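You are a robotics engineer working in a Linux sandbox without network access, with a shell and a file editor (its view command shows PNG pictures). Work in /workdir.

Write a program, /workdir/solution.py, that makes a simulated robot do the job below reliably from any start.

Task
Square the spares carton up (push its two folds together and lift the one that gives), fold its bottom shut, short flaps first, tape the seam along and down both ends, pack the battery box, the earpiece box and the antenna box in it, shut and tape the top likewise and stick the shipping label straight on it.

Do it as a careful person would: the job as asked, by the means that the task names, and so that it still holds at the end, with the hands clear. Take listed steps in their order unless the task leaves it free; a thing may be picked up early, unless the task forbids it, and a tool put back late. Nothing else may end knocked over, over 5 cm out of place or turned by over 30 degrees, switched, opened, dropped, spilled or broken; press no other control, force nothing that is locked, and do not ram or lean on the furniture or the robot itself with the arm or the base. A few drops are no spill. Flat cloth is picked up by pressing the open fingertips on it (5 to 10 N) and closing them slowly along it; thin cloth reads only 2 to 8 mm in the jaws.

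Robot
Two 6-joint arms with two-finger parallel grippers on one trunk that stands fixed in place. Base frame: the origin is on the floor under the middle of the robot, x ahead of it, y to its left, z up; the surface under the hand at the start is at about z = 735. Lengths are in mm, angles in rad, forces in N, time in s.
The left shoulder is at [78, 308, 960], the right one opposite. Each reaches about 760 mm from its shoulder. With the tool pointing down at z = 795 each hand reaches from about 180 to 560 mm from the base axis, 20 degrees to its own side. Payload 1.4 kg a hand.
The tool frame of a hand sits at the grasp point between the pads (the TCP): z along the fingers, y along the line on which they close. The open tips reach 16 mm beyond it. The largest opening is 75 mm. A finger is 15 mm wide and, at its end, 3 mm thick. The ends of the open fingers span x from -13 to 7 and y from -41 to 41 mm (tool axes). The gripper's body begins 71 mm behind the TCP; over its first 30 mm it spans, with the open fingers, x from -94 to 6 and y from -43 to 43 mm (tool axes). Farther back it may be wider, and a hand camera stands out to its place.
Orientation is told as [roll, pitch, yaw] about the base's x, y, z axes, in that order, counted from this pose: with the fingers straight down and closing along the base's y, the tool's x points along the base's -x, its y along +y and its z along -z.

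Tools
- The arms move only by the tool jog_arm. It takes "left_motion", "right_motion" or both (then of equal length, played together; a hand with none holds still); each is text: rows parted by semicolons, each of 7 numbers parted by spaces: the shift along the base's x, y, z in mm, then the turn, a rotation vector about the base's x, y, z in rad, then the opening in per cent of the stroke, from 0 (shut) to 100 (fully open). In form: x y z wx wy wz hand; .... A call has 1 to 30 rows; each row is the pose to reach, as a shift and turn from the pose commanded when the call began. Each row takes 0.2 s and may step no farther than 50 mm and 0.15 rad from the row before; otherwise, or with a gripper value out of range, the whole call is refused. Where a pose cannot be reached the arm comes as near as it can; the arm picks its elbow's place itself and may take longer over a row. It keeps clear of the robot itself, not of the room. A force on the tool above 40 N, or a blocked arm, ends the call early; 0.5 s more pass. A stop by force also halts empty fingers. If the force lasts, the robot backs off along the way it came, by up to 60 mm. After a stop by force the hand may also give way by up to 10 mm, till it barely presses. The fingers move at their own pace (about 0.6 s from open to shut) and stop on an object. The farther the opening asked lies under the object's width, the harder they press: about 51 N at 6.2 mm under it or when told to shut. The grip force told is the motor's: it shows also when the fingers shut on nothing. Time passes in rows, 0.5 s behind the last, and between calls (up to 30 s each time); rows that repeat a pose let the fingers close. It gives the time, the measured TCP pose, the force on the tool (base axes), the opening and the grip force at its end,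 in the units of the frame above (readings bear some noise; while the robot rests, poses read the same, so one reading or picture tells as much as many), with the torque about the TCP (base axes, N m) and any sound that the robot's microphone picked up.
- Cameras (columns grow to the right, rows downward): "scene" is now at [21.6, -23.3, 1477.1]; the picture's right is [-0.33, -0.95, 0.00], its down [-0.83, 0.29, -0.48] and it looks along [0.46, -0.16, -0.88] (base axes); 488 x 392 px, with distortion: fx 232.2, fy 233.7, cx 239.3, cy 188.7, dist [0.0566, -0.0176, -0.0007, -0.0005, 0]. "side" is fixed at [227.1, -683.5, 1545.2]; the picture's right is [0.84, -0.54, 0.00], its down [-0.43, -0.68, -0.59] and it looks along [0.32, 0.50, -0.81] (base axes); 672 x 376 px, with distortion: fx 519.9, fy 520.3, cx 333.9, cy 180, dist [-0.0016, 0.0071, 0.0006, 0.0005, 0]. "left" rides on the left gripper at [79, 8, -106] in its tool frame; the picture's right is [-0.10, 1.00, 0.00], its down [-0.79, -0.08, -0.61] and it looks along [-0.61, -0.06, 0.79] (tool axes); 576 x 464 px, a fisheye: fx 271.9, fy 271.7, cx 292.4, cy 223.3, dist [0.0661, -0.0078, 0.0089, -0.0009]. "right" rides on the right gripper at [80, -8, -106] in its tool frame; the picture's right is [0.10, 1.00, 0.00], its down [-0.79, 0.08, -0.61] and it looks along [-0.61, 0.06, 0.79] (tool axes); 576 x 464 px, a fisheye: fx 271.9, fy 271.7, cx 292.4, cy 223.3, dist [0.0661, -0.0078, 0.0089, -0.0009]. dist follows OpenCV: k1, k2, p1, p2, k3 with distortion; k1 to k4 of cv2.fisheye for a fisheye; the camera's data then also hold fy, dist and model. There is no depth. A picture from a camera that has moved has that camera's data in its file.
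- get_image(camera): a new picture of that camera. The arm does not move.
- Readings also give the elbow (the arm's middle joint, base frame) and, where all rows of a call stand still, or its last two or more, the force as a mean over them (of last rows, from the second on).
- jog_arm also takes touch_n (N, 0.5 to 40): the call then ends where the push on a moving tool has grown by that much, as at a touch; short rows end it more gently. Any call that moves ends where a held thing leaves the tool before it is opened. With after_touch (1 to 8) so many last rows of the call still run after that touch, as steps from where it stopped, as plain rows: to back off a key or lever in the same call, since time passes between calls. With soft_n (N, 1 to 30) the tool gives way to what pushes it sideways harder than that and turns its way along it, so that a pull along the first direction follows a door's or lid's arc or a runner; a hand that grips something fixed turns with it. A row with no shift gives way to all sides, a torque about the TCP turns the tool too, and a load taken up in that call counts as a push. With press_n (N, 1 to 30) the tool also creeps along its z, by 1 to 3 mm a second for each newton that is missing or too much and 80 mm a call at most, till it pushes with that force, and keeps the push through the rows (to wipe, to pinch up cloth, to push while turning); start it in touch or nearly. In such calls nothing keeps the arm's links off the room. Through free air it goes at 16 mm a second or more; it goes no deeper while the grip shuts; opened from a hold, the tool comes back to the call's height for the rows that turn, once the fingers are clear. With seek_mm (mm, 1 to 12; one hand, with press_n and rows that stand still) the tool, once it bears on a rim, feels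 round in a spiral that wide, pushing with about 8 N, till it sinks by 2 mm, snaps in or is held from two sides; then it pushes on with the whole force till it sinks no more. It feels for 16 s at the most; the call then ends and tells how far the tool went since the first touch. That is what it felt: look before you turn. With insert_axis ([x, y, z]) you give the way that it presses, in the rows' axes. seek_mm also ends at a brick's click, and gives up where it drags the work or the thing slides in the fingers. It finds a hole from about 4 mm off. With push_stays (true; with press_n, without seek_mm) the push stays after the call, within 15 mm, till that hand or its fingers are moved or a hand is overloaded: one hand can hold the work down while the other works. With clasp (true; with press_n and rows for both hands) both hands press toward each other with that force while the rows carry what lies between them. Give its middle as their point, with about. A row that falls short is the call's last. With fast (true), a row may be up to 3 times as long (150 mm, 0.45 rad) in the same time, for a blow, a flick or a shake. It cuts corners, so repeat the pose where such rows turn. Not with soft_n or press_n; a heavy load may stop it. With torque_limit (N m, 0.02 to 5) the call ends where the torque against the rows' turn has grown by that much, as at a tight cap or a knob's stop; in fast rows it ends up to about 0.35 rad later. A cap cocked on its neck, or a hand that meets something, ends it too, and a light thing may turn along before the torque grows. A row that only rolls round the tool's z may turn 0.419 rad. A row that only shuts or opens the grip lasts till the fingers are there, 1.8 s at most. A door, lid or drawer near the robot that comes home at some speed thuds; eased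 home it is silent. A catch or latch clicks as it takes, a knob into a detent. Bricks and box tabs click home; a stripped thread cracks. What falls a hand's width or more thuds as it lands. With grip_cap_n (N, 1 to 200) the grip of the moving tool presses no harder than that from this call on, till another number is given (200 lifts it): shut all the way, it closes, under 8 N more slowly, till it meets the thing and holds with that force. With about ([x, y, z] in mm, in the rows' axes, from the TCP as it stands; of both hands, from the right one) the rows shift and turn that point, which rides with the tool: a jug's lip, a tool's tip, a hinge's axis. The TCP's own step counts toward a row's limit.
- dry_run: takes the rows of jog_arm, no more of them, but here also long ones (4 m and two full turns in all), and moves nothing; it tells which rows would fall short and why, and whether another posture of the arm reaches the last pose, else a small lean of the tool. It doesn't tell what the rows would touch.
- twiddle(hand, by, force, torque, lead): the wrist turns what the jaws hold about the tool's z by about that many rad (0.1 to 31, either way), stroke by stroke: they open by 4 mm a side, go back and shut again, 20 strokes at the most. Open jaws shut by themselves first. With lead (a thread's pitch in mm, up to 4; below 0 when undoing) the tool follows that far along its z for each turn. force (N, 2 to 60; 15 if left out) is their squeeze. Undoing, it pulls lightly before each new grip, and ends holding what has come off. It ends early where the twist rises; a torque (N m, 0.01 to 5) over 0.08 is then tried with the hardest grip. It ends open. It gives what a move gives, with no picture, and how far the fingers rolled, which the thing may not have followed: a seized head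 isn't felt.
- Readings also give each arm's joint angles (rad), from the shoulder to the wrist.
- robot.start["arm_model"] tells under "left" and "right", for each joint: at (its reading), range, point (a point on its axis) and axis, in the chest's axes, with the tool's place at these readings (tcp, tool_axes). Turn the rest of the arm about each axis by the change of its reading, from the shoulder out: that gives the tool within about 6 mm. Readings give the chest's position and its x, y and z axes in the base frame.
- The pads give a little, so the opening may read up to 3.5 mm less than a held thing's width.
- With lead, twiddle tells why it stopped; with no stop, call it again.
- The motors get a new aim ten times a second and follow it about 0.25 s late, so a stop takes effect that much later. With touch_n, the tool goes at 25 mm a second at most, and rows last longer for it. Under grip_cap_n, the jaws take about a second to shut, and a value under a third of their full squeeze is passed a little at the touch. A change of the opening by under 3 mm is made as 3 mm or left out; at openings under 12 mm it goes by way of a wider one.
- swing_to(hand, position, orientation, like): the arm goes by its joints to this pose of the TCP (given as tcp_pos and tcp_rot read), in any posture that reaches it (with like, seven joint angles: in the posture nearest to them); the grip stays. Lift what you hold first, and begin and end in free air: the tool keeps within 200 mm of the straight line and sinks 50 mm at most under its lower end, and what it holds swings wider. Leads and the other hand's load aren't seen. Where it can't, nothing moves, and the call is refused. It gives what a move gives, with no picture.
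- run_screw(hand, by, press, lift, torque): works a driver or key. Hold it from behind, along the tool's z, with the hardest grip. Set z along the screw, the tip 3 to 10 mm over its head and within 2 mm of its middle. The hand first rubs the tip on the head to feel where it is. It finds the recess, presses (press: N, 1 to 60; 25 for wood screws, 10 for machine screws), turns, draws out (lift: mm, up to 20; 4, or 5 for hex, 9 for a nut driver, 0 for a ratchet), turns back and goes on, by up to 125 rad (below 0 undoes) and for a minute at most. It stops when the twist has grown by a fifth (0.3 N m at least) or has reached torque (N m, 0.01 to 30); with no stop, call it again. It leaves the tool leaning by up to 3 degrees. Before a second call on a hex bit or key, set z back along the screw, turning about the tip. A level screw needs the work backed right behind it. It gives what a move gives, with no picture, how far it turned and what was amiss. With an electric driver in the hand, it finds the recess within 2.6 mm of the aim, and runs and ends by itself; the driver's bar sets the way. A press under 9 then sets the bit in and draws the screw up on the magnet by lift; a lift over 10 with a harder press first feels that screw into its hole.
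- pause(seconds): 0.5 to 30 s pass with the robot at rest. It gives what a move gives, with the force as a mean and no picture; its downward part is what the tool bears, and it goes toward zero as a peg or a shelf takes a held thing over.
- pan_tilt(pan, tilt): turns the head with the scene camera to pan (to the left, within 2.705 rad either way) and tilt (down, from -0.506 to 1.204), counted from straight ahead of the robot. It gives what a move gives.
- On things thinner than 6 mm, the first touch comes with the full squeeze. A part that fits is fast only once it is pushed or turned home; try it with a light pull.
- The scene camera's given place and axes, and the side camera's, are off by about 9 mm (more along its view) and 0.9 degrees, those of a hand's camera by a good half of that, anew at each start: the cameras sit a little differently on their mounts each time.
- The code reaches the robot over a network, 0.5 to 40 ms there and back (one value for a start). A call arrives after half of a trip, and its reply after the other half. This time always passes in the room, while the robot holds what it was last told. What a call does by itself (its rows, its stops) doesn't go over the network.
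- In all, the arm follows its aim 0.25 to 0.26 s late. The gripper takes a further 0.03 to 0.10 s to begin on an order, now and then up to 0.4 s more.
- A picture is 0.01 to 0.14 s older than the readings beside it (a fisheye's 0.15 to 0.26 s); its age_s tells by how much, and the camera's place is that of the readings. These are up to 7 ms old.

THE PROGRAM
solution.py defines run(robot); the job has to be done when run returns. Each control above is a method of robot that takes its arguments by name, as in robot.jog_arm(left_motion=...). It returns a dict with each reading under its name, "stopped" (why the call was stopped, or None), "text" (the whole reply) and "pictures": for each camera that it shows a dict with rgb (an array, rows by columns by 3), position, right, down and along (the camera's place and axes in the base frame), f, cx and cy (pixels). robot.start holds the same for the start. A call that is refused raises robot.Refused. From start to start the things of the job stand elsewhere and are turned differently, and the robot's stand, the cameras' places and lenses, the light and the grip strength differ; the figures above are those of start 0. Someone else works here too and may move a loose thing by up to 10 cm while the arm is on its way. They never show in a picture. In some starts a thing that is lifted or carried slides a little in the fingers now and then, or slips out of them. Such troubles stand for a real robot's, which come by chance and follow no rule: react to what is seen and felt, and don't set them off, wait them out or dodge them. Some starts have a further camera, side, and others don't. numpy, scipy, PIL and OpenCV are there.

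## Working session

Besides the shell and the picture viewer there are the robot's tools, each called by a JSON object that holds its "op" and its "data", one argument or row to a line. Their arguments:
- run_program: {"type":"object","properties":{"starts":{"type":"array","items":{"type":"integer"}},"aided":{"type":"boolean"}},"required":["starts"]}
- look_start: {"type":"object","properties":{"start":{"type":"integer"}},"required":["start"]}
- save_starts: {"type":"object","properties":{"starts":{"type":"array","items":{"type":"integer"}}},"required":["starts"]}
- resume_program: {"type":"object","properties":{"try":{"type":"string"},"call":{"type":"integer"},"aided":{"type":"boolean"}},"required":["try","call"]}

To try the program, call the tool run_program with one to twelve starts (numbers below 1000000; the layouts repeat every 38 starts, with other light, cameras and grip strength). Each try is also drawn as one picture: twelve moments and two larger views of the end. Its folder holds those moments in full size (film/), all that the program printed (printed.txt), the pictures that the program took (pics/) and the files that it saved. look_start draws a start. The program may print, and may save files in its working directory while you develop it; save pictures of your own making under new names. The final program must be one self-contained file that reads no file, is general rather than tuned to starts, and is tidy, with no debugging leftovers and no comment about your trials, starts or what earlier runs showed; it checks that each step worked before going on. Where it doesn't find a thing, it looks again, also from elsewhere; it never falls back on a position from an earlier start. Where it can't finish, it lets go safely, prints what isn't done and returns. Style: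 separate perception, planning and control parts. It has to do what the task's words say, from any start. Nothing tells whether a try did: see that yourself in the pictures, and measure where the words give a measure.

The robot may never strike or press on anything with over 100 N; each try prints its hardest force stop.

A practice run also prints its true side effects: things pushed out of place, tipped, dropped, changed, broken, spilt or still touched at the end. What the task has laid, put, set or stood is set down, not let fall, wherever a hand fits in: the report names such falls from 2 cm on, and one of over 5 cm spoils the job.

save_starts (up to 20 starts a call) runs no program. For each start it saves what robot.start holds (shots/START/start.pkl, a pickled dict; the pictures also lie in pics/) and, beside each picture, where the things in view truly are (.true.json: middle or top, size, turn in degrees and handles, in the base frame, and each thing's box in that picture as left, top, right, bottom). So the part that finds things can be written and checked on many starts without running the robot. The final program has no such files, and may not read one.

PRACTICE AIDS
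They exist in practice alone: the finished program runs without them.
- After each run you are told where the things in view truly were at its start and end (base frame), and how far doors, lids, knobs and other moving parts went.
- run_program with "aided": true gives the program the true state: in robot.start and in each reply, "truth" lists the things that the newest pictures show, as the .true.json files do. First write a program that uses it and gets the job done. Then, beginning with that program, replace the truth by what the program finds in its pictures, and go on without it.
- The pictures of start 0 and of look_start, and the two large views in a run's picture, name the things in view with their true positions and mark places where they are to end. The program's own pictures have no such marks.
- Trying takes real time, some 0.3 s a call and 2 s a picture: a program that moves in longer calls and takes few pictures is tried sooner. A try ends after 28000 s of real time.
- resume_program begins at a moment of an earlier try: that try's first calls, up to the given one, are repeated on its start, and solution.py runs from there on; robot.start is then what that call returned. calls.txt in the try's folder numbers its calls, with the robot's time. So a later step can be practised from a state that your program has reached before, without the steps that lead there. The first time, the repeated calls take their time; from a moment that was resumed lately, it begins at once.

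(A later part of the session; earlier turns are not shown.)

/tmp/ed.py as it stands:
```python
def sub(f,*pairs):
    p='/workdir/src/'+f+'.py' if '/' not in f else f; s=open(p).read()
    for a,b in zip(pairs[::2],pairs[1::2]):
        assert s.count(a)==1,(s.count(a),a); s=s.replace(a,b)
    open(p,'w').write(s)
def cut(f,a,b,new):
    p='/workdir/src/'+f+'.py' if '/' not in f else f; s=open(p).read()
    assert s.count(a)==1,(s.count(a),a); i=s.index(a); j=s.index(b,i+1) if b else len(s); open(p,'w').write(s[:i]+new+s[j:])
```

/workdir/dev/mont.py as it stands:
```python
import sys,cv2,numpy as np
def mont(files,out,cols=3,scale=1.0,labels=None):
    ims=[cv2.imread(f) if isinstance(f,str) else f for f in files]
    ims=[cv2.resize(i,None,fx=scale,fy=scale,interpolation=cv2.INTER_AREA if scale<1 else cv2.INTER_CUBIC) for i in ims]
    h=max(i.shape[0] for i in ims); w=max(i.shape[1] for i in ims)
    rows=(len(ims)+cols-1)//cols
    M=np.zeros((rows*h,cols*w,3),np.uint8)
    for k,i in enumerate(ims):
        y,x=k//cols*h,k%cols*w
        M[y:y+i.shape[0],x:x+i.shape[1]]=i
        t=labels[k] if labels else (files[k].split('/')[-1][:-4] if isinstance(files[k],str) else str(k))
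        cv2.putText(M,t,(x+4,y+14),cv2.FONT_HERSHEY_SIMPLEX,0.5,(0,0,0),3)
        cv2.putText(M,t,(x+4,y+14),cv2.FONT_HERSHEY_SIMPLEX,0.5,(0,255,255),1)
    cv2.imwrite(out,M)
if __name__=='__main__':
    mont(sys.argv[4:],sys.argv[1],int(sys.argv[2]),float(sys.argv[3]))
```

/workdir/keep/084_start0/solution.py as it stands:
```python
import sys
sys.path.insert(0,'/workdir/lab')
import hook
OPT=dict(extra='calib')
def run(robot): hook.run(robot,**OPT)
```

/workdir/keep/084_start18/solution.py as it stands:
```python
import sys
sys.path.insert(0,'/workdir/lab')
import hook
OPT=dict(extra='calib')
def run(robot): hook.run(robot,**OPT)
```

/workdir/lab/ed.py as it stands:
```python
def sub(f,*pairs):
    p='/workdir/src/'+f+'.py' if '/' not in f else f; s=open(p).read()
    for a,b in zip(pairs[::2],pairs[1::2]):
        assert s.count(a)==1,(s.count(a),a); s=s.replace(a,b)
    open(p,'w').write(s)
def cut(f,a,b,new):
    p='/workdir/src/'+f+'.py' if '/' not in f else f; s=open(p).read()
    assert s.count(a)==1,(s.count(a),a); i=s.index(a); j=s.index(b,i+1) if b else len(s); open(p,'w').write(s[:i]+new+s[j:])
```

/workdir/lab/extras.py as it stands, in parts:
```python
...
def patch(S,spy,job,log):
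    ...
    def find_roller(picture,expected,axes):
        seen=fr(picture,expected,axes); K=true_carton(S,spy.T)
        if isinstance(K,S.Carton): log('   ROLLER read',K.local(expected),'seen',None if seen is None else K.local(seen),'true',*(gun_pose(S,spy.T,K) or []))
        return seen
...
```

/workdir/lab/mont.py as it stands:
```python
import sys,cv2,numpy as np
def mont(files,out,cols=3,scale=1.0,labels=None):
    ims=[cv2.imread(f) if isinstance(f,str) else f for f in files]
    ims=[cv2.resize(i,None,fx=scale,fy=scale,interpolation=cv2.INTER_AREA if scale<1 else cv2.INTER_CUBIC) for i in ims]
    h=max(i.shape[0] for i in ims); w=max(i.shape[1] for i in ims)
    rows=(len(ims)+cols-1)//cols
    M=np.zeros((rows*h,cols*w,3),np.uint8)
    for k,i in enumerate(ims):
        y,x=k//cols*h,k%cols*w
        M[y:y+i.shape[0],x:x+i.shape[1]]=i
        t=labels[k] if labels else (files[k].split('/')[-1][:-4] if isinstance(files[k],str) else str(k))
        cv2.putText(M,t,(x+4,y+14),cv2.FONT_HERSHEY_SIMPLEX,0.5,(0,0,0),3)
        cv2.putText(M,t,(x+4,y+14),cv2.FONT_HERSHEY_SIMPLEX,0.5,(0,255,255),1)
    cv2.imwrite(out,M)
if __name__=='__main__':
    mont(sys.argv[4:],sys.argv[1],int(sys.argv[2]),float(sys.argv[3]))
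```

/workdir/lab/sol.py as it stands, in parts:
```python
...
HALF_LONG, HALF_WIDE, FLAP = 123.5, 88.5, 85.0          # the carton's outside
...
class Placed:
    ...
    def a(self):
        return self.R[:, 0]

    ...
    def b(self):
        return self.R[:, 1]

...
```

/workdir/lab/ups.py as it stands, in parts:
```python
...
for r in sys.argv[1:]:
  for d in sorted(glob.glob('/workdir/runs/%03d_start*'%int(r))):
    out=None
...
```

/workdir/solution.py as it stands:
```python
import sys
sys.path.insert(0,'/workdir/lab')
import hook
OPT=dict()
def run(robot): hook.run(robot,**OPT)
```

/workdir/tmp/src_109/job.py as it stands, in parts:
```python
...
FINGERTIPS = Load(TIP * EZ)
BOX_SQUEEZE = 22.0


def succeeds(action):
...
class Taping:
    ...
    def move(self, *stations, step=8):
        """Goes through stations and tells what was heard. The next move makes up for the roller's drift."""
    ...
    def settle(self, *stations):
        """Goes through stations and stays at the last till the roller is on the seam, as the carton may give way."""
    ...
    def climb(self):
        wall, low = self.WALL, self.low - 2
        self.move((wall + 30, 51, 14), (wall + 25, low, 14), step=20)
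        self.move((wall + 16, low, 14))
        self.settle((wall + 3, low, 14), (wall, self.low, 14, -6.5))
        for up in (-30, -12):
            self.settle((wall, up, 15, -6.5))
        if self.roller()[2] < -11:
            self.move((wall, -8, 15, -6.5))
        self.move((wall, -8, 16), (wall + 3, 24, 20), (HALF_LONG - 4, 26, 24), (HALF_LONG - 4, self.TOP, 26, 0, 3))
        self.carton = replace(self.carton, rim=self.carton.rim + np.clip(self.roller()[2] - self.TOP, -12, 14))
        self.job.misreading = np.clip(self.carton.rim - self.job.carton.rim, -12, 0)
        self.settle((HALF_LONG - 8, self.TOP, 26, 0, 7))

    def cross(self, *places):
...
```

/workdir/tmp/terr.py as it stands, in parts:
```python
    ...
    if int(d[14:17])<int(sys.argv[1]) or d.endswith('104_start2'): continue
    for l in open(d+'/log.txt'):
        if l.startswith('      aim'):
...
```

```bash
cd /workdir; export OMP_NUM_THREADS=1 PYTHONPATH=$PYTHONPATH:lab:tmp; cat > lab/lands.py <<'E'
"""lands.py RUN..: the roller's landing on the top"""
from vv import *
import re
rows=[]
for r in sys.argv[1:]:
  for d in sorted(glob.glob('/workdir/runs/%03d_start*'%int(r))):
    L=[]; 
    for l in open(d+'/log.txt'):
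        if 'ROLLER read' in l:
            v=[np.array(x.split(),float) for x in re.findall(r'\[([^\]]*)\]',l)]; L.append([v,[],'',None])
        m=re.match(r'\s*aim \[',l)
        if m and L: L[-1][1].append([np.array(x.split(),float) for x in re.findall(r'\[([^\]]*)\]',l)])
        if l.startswith('!!') and L and L[-1][3] is None: L[-1][2]+='!!'; L[-1][3]=0
        if 'TAPED' in l and L and len(L[-1][2])<14 and L[-1][3] is None: L[-1][2]+=' '+l.split()[-1]
    for v,M,res,_ in L:
        i=[k for k,m in enumerate(M) if len(m[0])==5 and m[0][4]==3]
        if not i or len(M[i[0]])<4 or len(M)<i[0]+2: continue
        i=i[0]; w,a,b=M[i-1],M[i],M[i+1]
        rows.append((a[3][0],'%-8s sight seen-read %4.0f true-read %4.0f | wall read %3.0f true %3.0f up %3.0f | land read %s true %s | press read %s true %s %s'%(d.split('/')[-1].replace('_start','/'),v[1][0]-v[0][0],v[2][0]-v[0][0],w[1][0],w[3][0],w[3][2],a[1].astype(int),a[3].astype(int),b[1].astype(int),b[3].astype(int),res)))
for r in sorted(rows): print(r[1])
E
python3 lab/lands.py 104 106 109 | awk 'NR<=12 || NR%4==0 || NR>=52'
```

```text
109/9    sight seen-read   -1 true-read   -9 | wall read 128 true 133 up  -2 | land read [111  -6  12] true [99 -5 17] | press read [111  -3  15] true [102  -3  17]  1.0 0.0
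109/9    sight seen-read   -2 true-read  -10 | wall read 140 true 137 up  -9 | land read [114   1  18] true [100   3  17] | press read [111  -1  15] true [99  2 17]  1.0 1.0 1.0
104/28   sight seen-read    1 true-read   -3 | wall read 132 true 136 up  -8 | land read [106  -9   8] true [101  -6  17] | press read [110  -4  15] true [107  -1  17]  1.0 1.0 1.0
104/34   sight seen-read    0 true-read   -1 | wall read 136 true 138 up  -4 | land read [109 -10   8] true [101  -8  17] | press read [111  -5  14] true [107  -2  17]  1.0 1.0 1.0!!
109/18   sight seen-read    0 true-read  -12 | wall read 122 true 132 up   1 | land read [108  -6  12] true [102  -4  18] | press read [108  -3  15] true [101  -1  17]  1.0 1.0 1.0 1.0
109/27   sight seen-read    0 true-read  -10 | wall read 126 true 134 up   0 | land read [108  -7  11] true [102  -7  18] | press read [109  -4  15] true [104  -4  17]  1.0 1.0 1.0 1.0
109/9    sight seen-read    0 true-read  -11 | wall read 128 true 135 up  -4 | land read [114  -5  17] true [102   0  17] | press read [113  -6  15] true [104   1  17]  1.0 1.0 1.0 1.0!!
109/62   sight seen-read    1 true-read   -8 | wall read 126 true 135 up  -1 | land read [111  -4  13] true [103  -1  18] | press read [110  -3  15] true [104   1  18]  1.0 1.0 1.0 1.0
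109/62   sight seen-read    3 true-read  -10 | wall read 137 true 137 up  -6 | land read [114  -3  16] true [104  -1  17] | press read [113  -5  14] true [106  -1  17]  1.0 1.0 1.0
106/8    sight seen-read    1 true-read   -5 | wall read 123 true 136 up  -5 | land read [108  -6  12] true [105  -3  17] | press read [108  -3  15] true [105  -1  17]  1.0 1.0 1.0 1.0
104/0    sight seen-read    1 true-read   -2 | wall read 132 true 137 up  -8 | land read [109  -8   9] true [106  -4  17] | press read [111  -8  15] true [107  -1  17]  1.0 1.0 1.0 1.0
104/26   sight seen-read    1 true-read   -3 | wall read 132 true 135 up  -5 | land read [108  -4   9] true [106  -4  18] | press read [109  -4  15] true [108  -3  18]  1.0 1.0 1.0 1.0
106/4    sight seen-read   -0 true-read   -4 | wall read 124 true 134 up  -4 | land read [113  -3  16] true [107   4  17] | press read [112  -5  15] true [107   2  17]  1.0 1.0 1.0 1.0!!
104/26   sight seen-read    2 true-read   -2 | wall read 132 true 137 up  -7 | land read [110  -9   9] true [108  -7  18] | press read [111  -7  15] true [110  -4  18]  1.0 1.0 1.0
106/31   sight seen-read   -1 true-read   -7 | wall read 121 true 135 up -11 | land read [113  -7  19] true [108  -1  18] | press read [112  -8  15] true [107  -1  18]  1.0 1.0 1.0 1.0!!
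104/31   sight seen-read   -3 true-read   -4 | wall read 120 true 134 up -10 | land read [112  -7  16] true [109  -1  18] | press read [112  -8  15] true [109   0  17]  1.0 1.0 1.0 1.0
106/8    sight seen-read    2 true-read   -4 | wall read 135 true 137 up  -8 | land read [117  -2  16] true [109  -1  17] | press read [112  -6  15] true [105  -4  17]  1.0 1.0 1.0
106/31   sight seen-read   -3 true-read   -6 | wall read 135 true 136 up -10 | land read [117  -2  18] true [110   1  17] | press read [113  -6  15] true [107  -2  17]  1.0 1.0 1.0
109/18   sight seen-read    1 true-read   -7 | wall read 135 true 136 up  -9 | land read [117  -2  18] true [111   1  17] | press read [113  -4  15] true [109   1  17]  1.0 1.0 1.0
106/5    sight seen-read    0 true-read   -4 | wall read 132 true 137 up  -7 | land read [114  -7  17] true [112  -4  18] | press read [113  -8  15] true [110  -4  17]  1.0 1.0 1.0
104/31   sight seen-read   -1 true-read   -2 | wall read 118 true 135 up -16 | land read [116  -7  16] true [113  -2  18] | press read [114  -7  15] true [114  -3  18]  1.0 1.0 0.1
109/11   sight seen-read    0 true-read   -9 | wall read 131 true 136 up  -7 | land read [115  -7  17] true [114  -7  17] | press read [115  -8  15] true [114  -6  17]  1.0 1.0 1.0
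109/41   sight seen-read   -3 true-read   -4 | wall read 134 true 136 up -12 | land read [118   4  20] true [114   8  17] | press read [110  -5  15] true [107   0  17]  1.0 1.0 1.0!!
106/2    sight seen-read    2 true-read    0 | wall read 133 true 137 up  -8 | land read [117  -1  17] true [115   3  17] | press read [113  -5  15] true [112   0  17]  1.0 1.0 1.0
106/6    sight seen-read   -0 true-read   -4 | wall read 123 true 136 up  -6 | land read [118  -1  19] true [115   3  17] | press read [117   0  15] true [116   4  17]  1.0 1.0 1.0 1.0
109/23   sight seen-read   -1 true-read   -1 | wall read 124 true 136 up -17 | land read [115  -4  23] true [115   1  18] | press read [110  -7  15] true [112   0  17]  1.0 1.0 1.0 1.0!!
109/38   sight seen-read    2 true-read   -1 | wall read 129 true 137 up  -9 | land read [116  -8  19] true [116  -1  17] | press read [113  -8  15] true [115  -3  17]  1.0 1.0 1.0
104/24   sight seen-read    4 true-read    0 | wall read 126 true 136 up -15 | land read [114  -4  16] true [117   1  17] | press read [113  -5  15] true [118   1  17]  1.0 1.0 1.0
109/37   sight seen-read    3 true-read   -5 | wall read 124 true 136 up -14 | land read [119   2  23] true [117   3  19] | press read [116   0  15] true [115   3  19]  1.0 1.0 1.0 1.0
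106/7    sight seen-read    0 true-read   -4 | wall read 130 true 136 up  -9 | land read [118  -4  17] true [118  -3  17] | press read [115  -6  15] true [116  -3  17]  1.0 1.0 1.0
106/1    sight seen-read    1 true-read   -1 | wall read 120 true 136 up -11 | land read [117  -2  20] true [119   3  17] | press read [115  -5  16] true [119   2  17]  1.0 1.0 1.0 1.0!!
106/1    sight seen-read    0 true-read   -0 | wall read 129 true 139 up -13 | land read [117   0  18] true [120   5  17] | press read [114  -3  16] true [118   1  17]  1.0 1.0 1.0
109/23   sight seen-read   -2 true-read   -0 | wall read 128 true 136 up -14 | land read [117  -1  19] true [120   3  17] | press read [114  -1  15] true [117   3  17]  1.0 1.0 1.0
109/10   sight seen-read   -1 true-read   -6 | wall read 120 true 137 up -15 | land read [118  -8  22] true [122  -1  17] | press read [115  -9  15] true [123  -2  17]  1.0 1.0 1.0 1.0
109/37   sight seen-read   -3 true-read   -3 | wall read 125 true 135 up -17 | land read [127  -4  19] true [129   3  10] | press read [132 -25  -2] true [138 -21  -7] !!
109/17   sight seen-read    3 true-read    3 | wall read 117 true 134 up -15 | land read [121  -8  16] true [130  -1  13] | press read [127 -28  -3] true [139 -22  -6] !!
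109/17   sight seen-read    1 true-read    3 | wall read 118 true 134 up -15 | land read [125 -15  13] true [134  -9   8] | press read [127 -33 -12] true [139 -28 -21] !!
109/17   sight seen-read   -3 true-read    4 | wall read 118 true 135 up -23 | land read [124 -17   7] true [137 -10  -9] | press read [124 -28  -4] true [141 -22 -29] !!
```

```bash
cd /workdir; export OMP_NUM_THREADS=1 PYTHONPATH=$PYTHONPATH:lab:tmp; cat > tmp/e.py <<'E'
from ed import *
sub('job','''        self.move((wall, -8, 16), (wall + 3, 24, 20), (HALF_LONG - 4, 26, 24), (HALF_LONG - 4, self.TOP, 26, 0, 3))
''','''        self.move((wall, -8, 16), (wall + 3, 26, 20), (LANDING, 28, 24), (LANDING, self.TOP, 26, 0, 3))
''','''        self.settle((HALF_LONG - 8, self.TOP, 26, 0, 7))
''','''        self.settle((LANDING - 4, self.TOP, 26, 0, 7))
''','''BOX_SQUEEZE = 22.0
''','''BOX_SQUEEZE = 22.0
LANDING = 110.0
''')
E
python3 tmp/e.py; python3 lab/build.py dev "resume=('109_start9',525)" upto=9 turns=2 "sets={'LANDING':98}"
```

```text
3010 lines; 0 long
unused globals: []
```

{"op": "resume_program", "data": {
  "try": "109_start9",
  "call": 525,
  "aided": true
}}

```text
start 9: the program ran to its end; ended at 1195 s after 112 calls; force stops 0; side effects: none; picture: runs/110_start9/film.png
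truly, at the start (base frame, mm): spares carton middle [425.0, -102.0, 737.0], turned -66.0 degrees; battery box middle [307.0, 153.0, 749.0], turned -84.0 degrees; spares carton inside top [385.0, -121.0, 823.0], turned -66.0 degrees; earpiece box middle [514.0, 145.0, 751.0], turned 52.0 degrees; antenna box middle [501.0, 250.0, 748.0], turned 180.0 degrees; shipping label middle [639.0, 116.0, 810.0], turned -74.0 degrees; spares carton front bottom flap middle [340.0, -141.0, 737.0], turned to 0.0 degrees (shut 90.0, open 0.0); spares carton left bottom flap middle [329.0, -108.0, 744.0], turned to 0.0 degrees (shut 90.0, open 0.0); spares carton left wall middle [411.0, -70.0, 744.0], turned to 2.0 degrees (shut 90.0, open 0.0); spares carton back bottom flap middle [410.0, -296.0, 747.0], turned to 0.0 degrees (shut 90.0, open 0.0); spares carton back wall middle [495.0, -257.0, 747.0], turned to 178.0 degrees (shut 90.0, open 0.0); spares carton left top flap middle [493.0, -33.0, 744.0], turned to 0.0 degrees (shut 90.0, open 0.0); spares carton front top flap middle [511.0, -64.0, 737.0], turned to 0.0 degrees (shut 90.0, open 0.0); spares carton back top flap middle [581.0, -218.0, 747.0], turned to 0.0 degrees (shut 90.0, open 0.0); red tape gun middle [494.0, -480.0, 764.0], turned 19.0 degrees
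truly, at the end (base frame, mm): spares carton middle [544.0, -89.0, 787.0], turned -43.0 degrees; battery box middle [447.0, -198.0, 755.0], turned -43.0 degrees; spares carton inside top [485.0, -152.0, 743.0], turned -43.0 degrees; earpiece box middle [532.0, -114.0, 756.0], turned 137.0 degrees; antenna box middle [478.0, -152.0, 755.0], turned 138.0 degrees; shipping label middle [639.0, 116.0, 810.0], turned -74.0 degrees; red tape gun middle [441.0, -589.0, 765.0], turned 43.0 degrees; spares carton back wall middle [421.0, -211.0, 787.0], turned to 88.1 degrees (shut 90.0, open 0.0); spares carton back top flap middle [450.0, -180.0, 838.0], turned to 90.3 degrees (shut 90.0, open 0.0)
truly, parts that move: spares carton front bottom flap turns from 90 (shut) to 0 (open) degrees: 0 at the start, -0.4 to 90.3 on the way, 90 at the end; spares carton left bottom flap turns from 90 (shut) to 0 (open) degrees: 0 at the start, 0 to 150.8 on the way, 89.7 at the end; spares carton left wall turns from 90 (shut) to 0 (open) degrees: 2 at the start, 2 to 135 on the way, 91.9 at the end; spares carton back bottom flap turns from 90 (shut) to 0 (open) degrees: 0 at the start, -11 to 90.3 on the way, 90 at the end; spares carton back wall turns from 90 (shut) to 0 (open) degrees: 178 at the start, 45 to 178 on the way, 88.1 at the end; spares carton left top flap turns from 90 (shut) to 0 (open) degrees: 0 at the start, 0 to 148.1 on the way, 90.4 at the end; spares carton front top flap turns from 90 (shut) to 0 (open) degrees: 0 at the start, -2.2 to 90.3 on the way, 90.3 at the end; spares carton back top flap turns from 90 (shut) to 0 (open) degrees: 0 at the start, -2.3 to 90.3 on the way, 90.3 at the end
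```

```bash
cd /workdir; export OMP_NUM_THREADS=1 PYTHONPATH=$PYTHONPATH:lab:tmp; python3 lab/lands.py 110; grep -E "aim|TAPED" runs/110_start9/log.txt | cut -c1-130 | head -30
```

```text
110/9    sight seen-read   -2 true-read  -10 | wall read 140 true 136 up  -6 | land read [93  1 16] true [81  1 17] | press read [89 -2 16] true [78 -2 17] 
110/9    sight seen-read   -3 true-read  -11 | wall read 140 true 137 up  -9 | land read [93  2 18] true [81  5 17] | press read [92  1 15] true [80  4 17]  0.9
      aim [161.5 -42.   14. ] read [164.  -2. -38.] F [ 0.  1. -1.] true [152.   1. -37.] [13.  1.  1.]  
      aim [152.5 -42.   14. ] read [153.  -4. -49.] F [-0. -1.  2.] true [142.  -0. -48.] [13.  1.  0.]  
      aim [136.5 -40.   14.   -6.5] read [141.  -2. -39.] F [-7.  0.  0.] true [136.  -0. -38.] [14.  1. -0.]  rip
      aim [136.5 -30.   15.   -6.5] read [141.  -4. -34.] F [-7. -0.  1.] true [136.  -3. -33.] [14.  0.  0.]  rip
      aim [136.5 -12.   15.   -6.5] read [140.  -5. -15.] F [-7.  0.  1.] true [136.  -4. -15.] [14. -0.  0.]  
      aim [136.5  -8.   15.   -6.5] read [140.  -5. -10.] F [-7.  1.  1.] true [137.  -2.  -9.] [15. -0. -1.]  rip
      aim [98. 17. 26.  0.  3.] read [93.  2. 18.] F [ 0.  0. -2.] true [81.  5. 17.] [24. -0.  1.]  snap, rip
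      aim [94. 17. 26.  0.  7.] read [92.  1. 15.] F [-1. -1. -5.] true [80.  4. 17.] [24.  0.  1.]  
      aim [90.  17.  29.5 -0.5  7.5] read [83. -4. 15.] F [-0. -0. -7.] true [72. -1. 17.] [27.  0.  2.]  
      aim [50.  17.  35.  -0.5  7.5] read [47. -3. 17.] F [-1. -0. -7.] true [37. -2. 17.] [34. -0.  1.]  rip
      aim [10.  17.  36.9 -0.5  7.5] read [ 8. -0. 17.] F [-1. -1. -6.] true [-2.  1. 17.] [36.  0.  2.]  rip
      aim [-35.   17.   39.   -0.5   7.5] read [-38.  -2.  18.] F [-0.  0. -7.] true [-46.  -1.  17.] [38.  0.  2.]  rip
      aim [-80.   17.   41.1  -0.5   7.5] read [-80.  -3.  19.] F [-1. -0. -7.] true [-88.  -4.  18.] [41.  0.  2.]  rip
      aim [-112.    17.    42.     0.     6.5] read [-108.   -4.   20.] F [-1. -1. -5.] true [-117.   -4.   18.] [43. -0.  1.]  ri
      aim [-128.    17.    42.     0.     6.5] read [-141.  -27.  -14.] F [ 1.  1. -2.] true [-150.  -28.  -19.] [39. -6.  3.]  
      aim [-142.5  -18.    43. ] read [-141.    3.  -16.] F [ 0.  0. -0.] true [-151.    2.  -21.] [43. -0.  3.]  
      aim [-139.5  -18.    43. ] read [-139.   -0.  -19.] F [-0. -0.  1.] true [-149.   -1.  -24.] [43. -0.  2.]  
      aim [-136.5  -20.    43.     6.5    1.5] read [-122.  -14.  -18.] F [ 5.  1. -2.] true [-139.  -12.  -24.] [45. -1.  1.]  ri
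      aim [-136.5  -34.    44.     6.5    1. ] read [-122.   -8.  -33.] F [ 5.  0. -1.] true [-137.   -7.  -39.] [46. -1.  1.]  ri
      aim [-136.5  -40.    44.     6.5    1. ] read [-122.   -6.  -39.] F [ 6.  1. -1.] true [-138.   -5.  -44.] [46. -1.  1.]  
      aim [-136.5  -40.    41.     6.5    1. ] read [-122.   -4.  -41.] F [ 5. -0. -0.] true [-139.   -2.  -46.] [43. -1.  2.]  sn
      aim [-161.5  -36.    35. ] read [-161.    7.  -38.] F [-0. -0.  0.] true [-171.    5.  -42.] [36.  0.  3.]  
      aim [-171.5   50.    35. ] read [-172.    4.   48.] F [-1. -1.  1.] true [-182.    2.   44.] [36.  0.  3.]  
   TAPED (-115.5, 0, 4) 0.9
      aim [161.5 -42.   14. ] read [164.  -7. -38.] F [ 0.  0. -1.] true [152.  -6. -35.] [13.  2.  1.]  
      aim [152.5 -42.   14. ] read [153. -10. -46.] F [-0. -1.  1.] true [141. -10. -44.] [13.  1.  2.]  
      aim [136.5 -40.   14.   -6.5] read [140.  -7. -41.] F [-7. -1.  1.] true [136.  -9. -38.] [14.  2.  1.]  rip
      aim [136.5 -30.   15.   -6.5] read [140. -11. -33.] F [-7.  0.  1.] true [135. -12. -31.] [14.  1. -0.]  rip
      aim [136.5 -12.   15.   -6.5] read [140. -12. -17.] F [-7.  0.  1.] true [135. -10. -14.] [14.  1. -2.]  rip
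      aim [136.5  -8.   15.   -6.5] read [140.  -9.  -9.] F [-7.  0.  1.] true [136.  -9.  -6.] [15.  1. -1.]  
```

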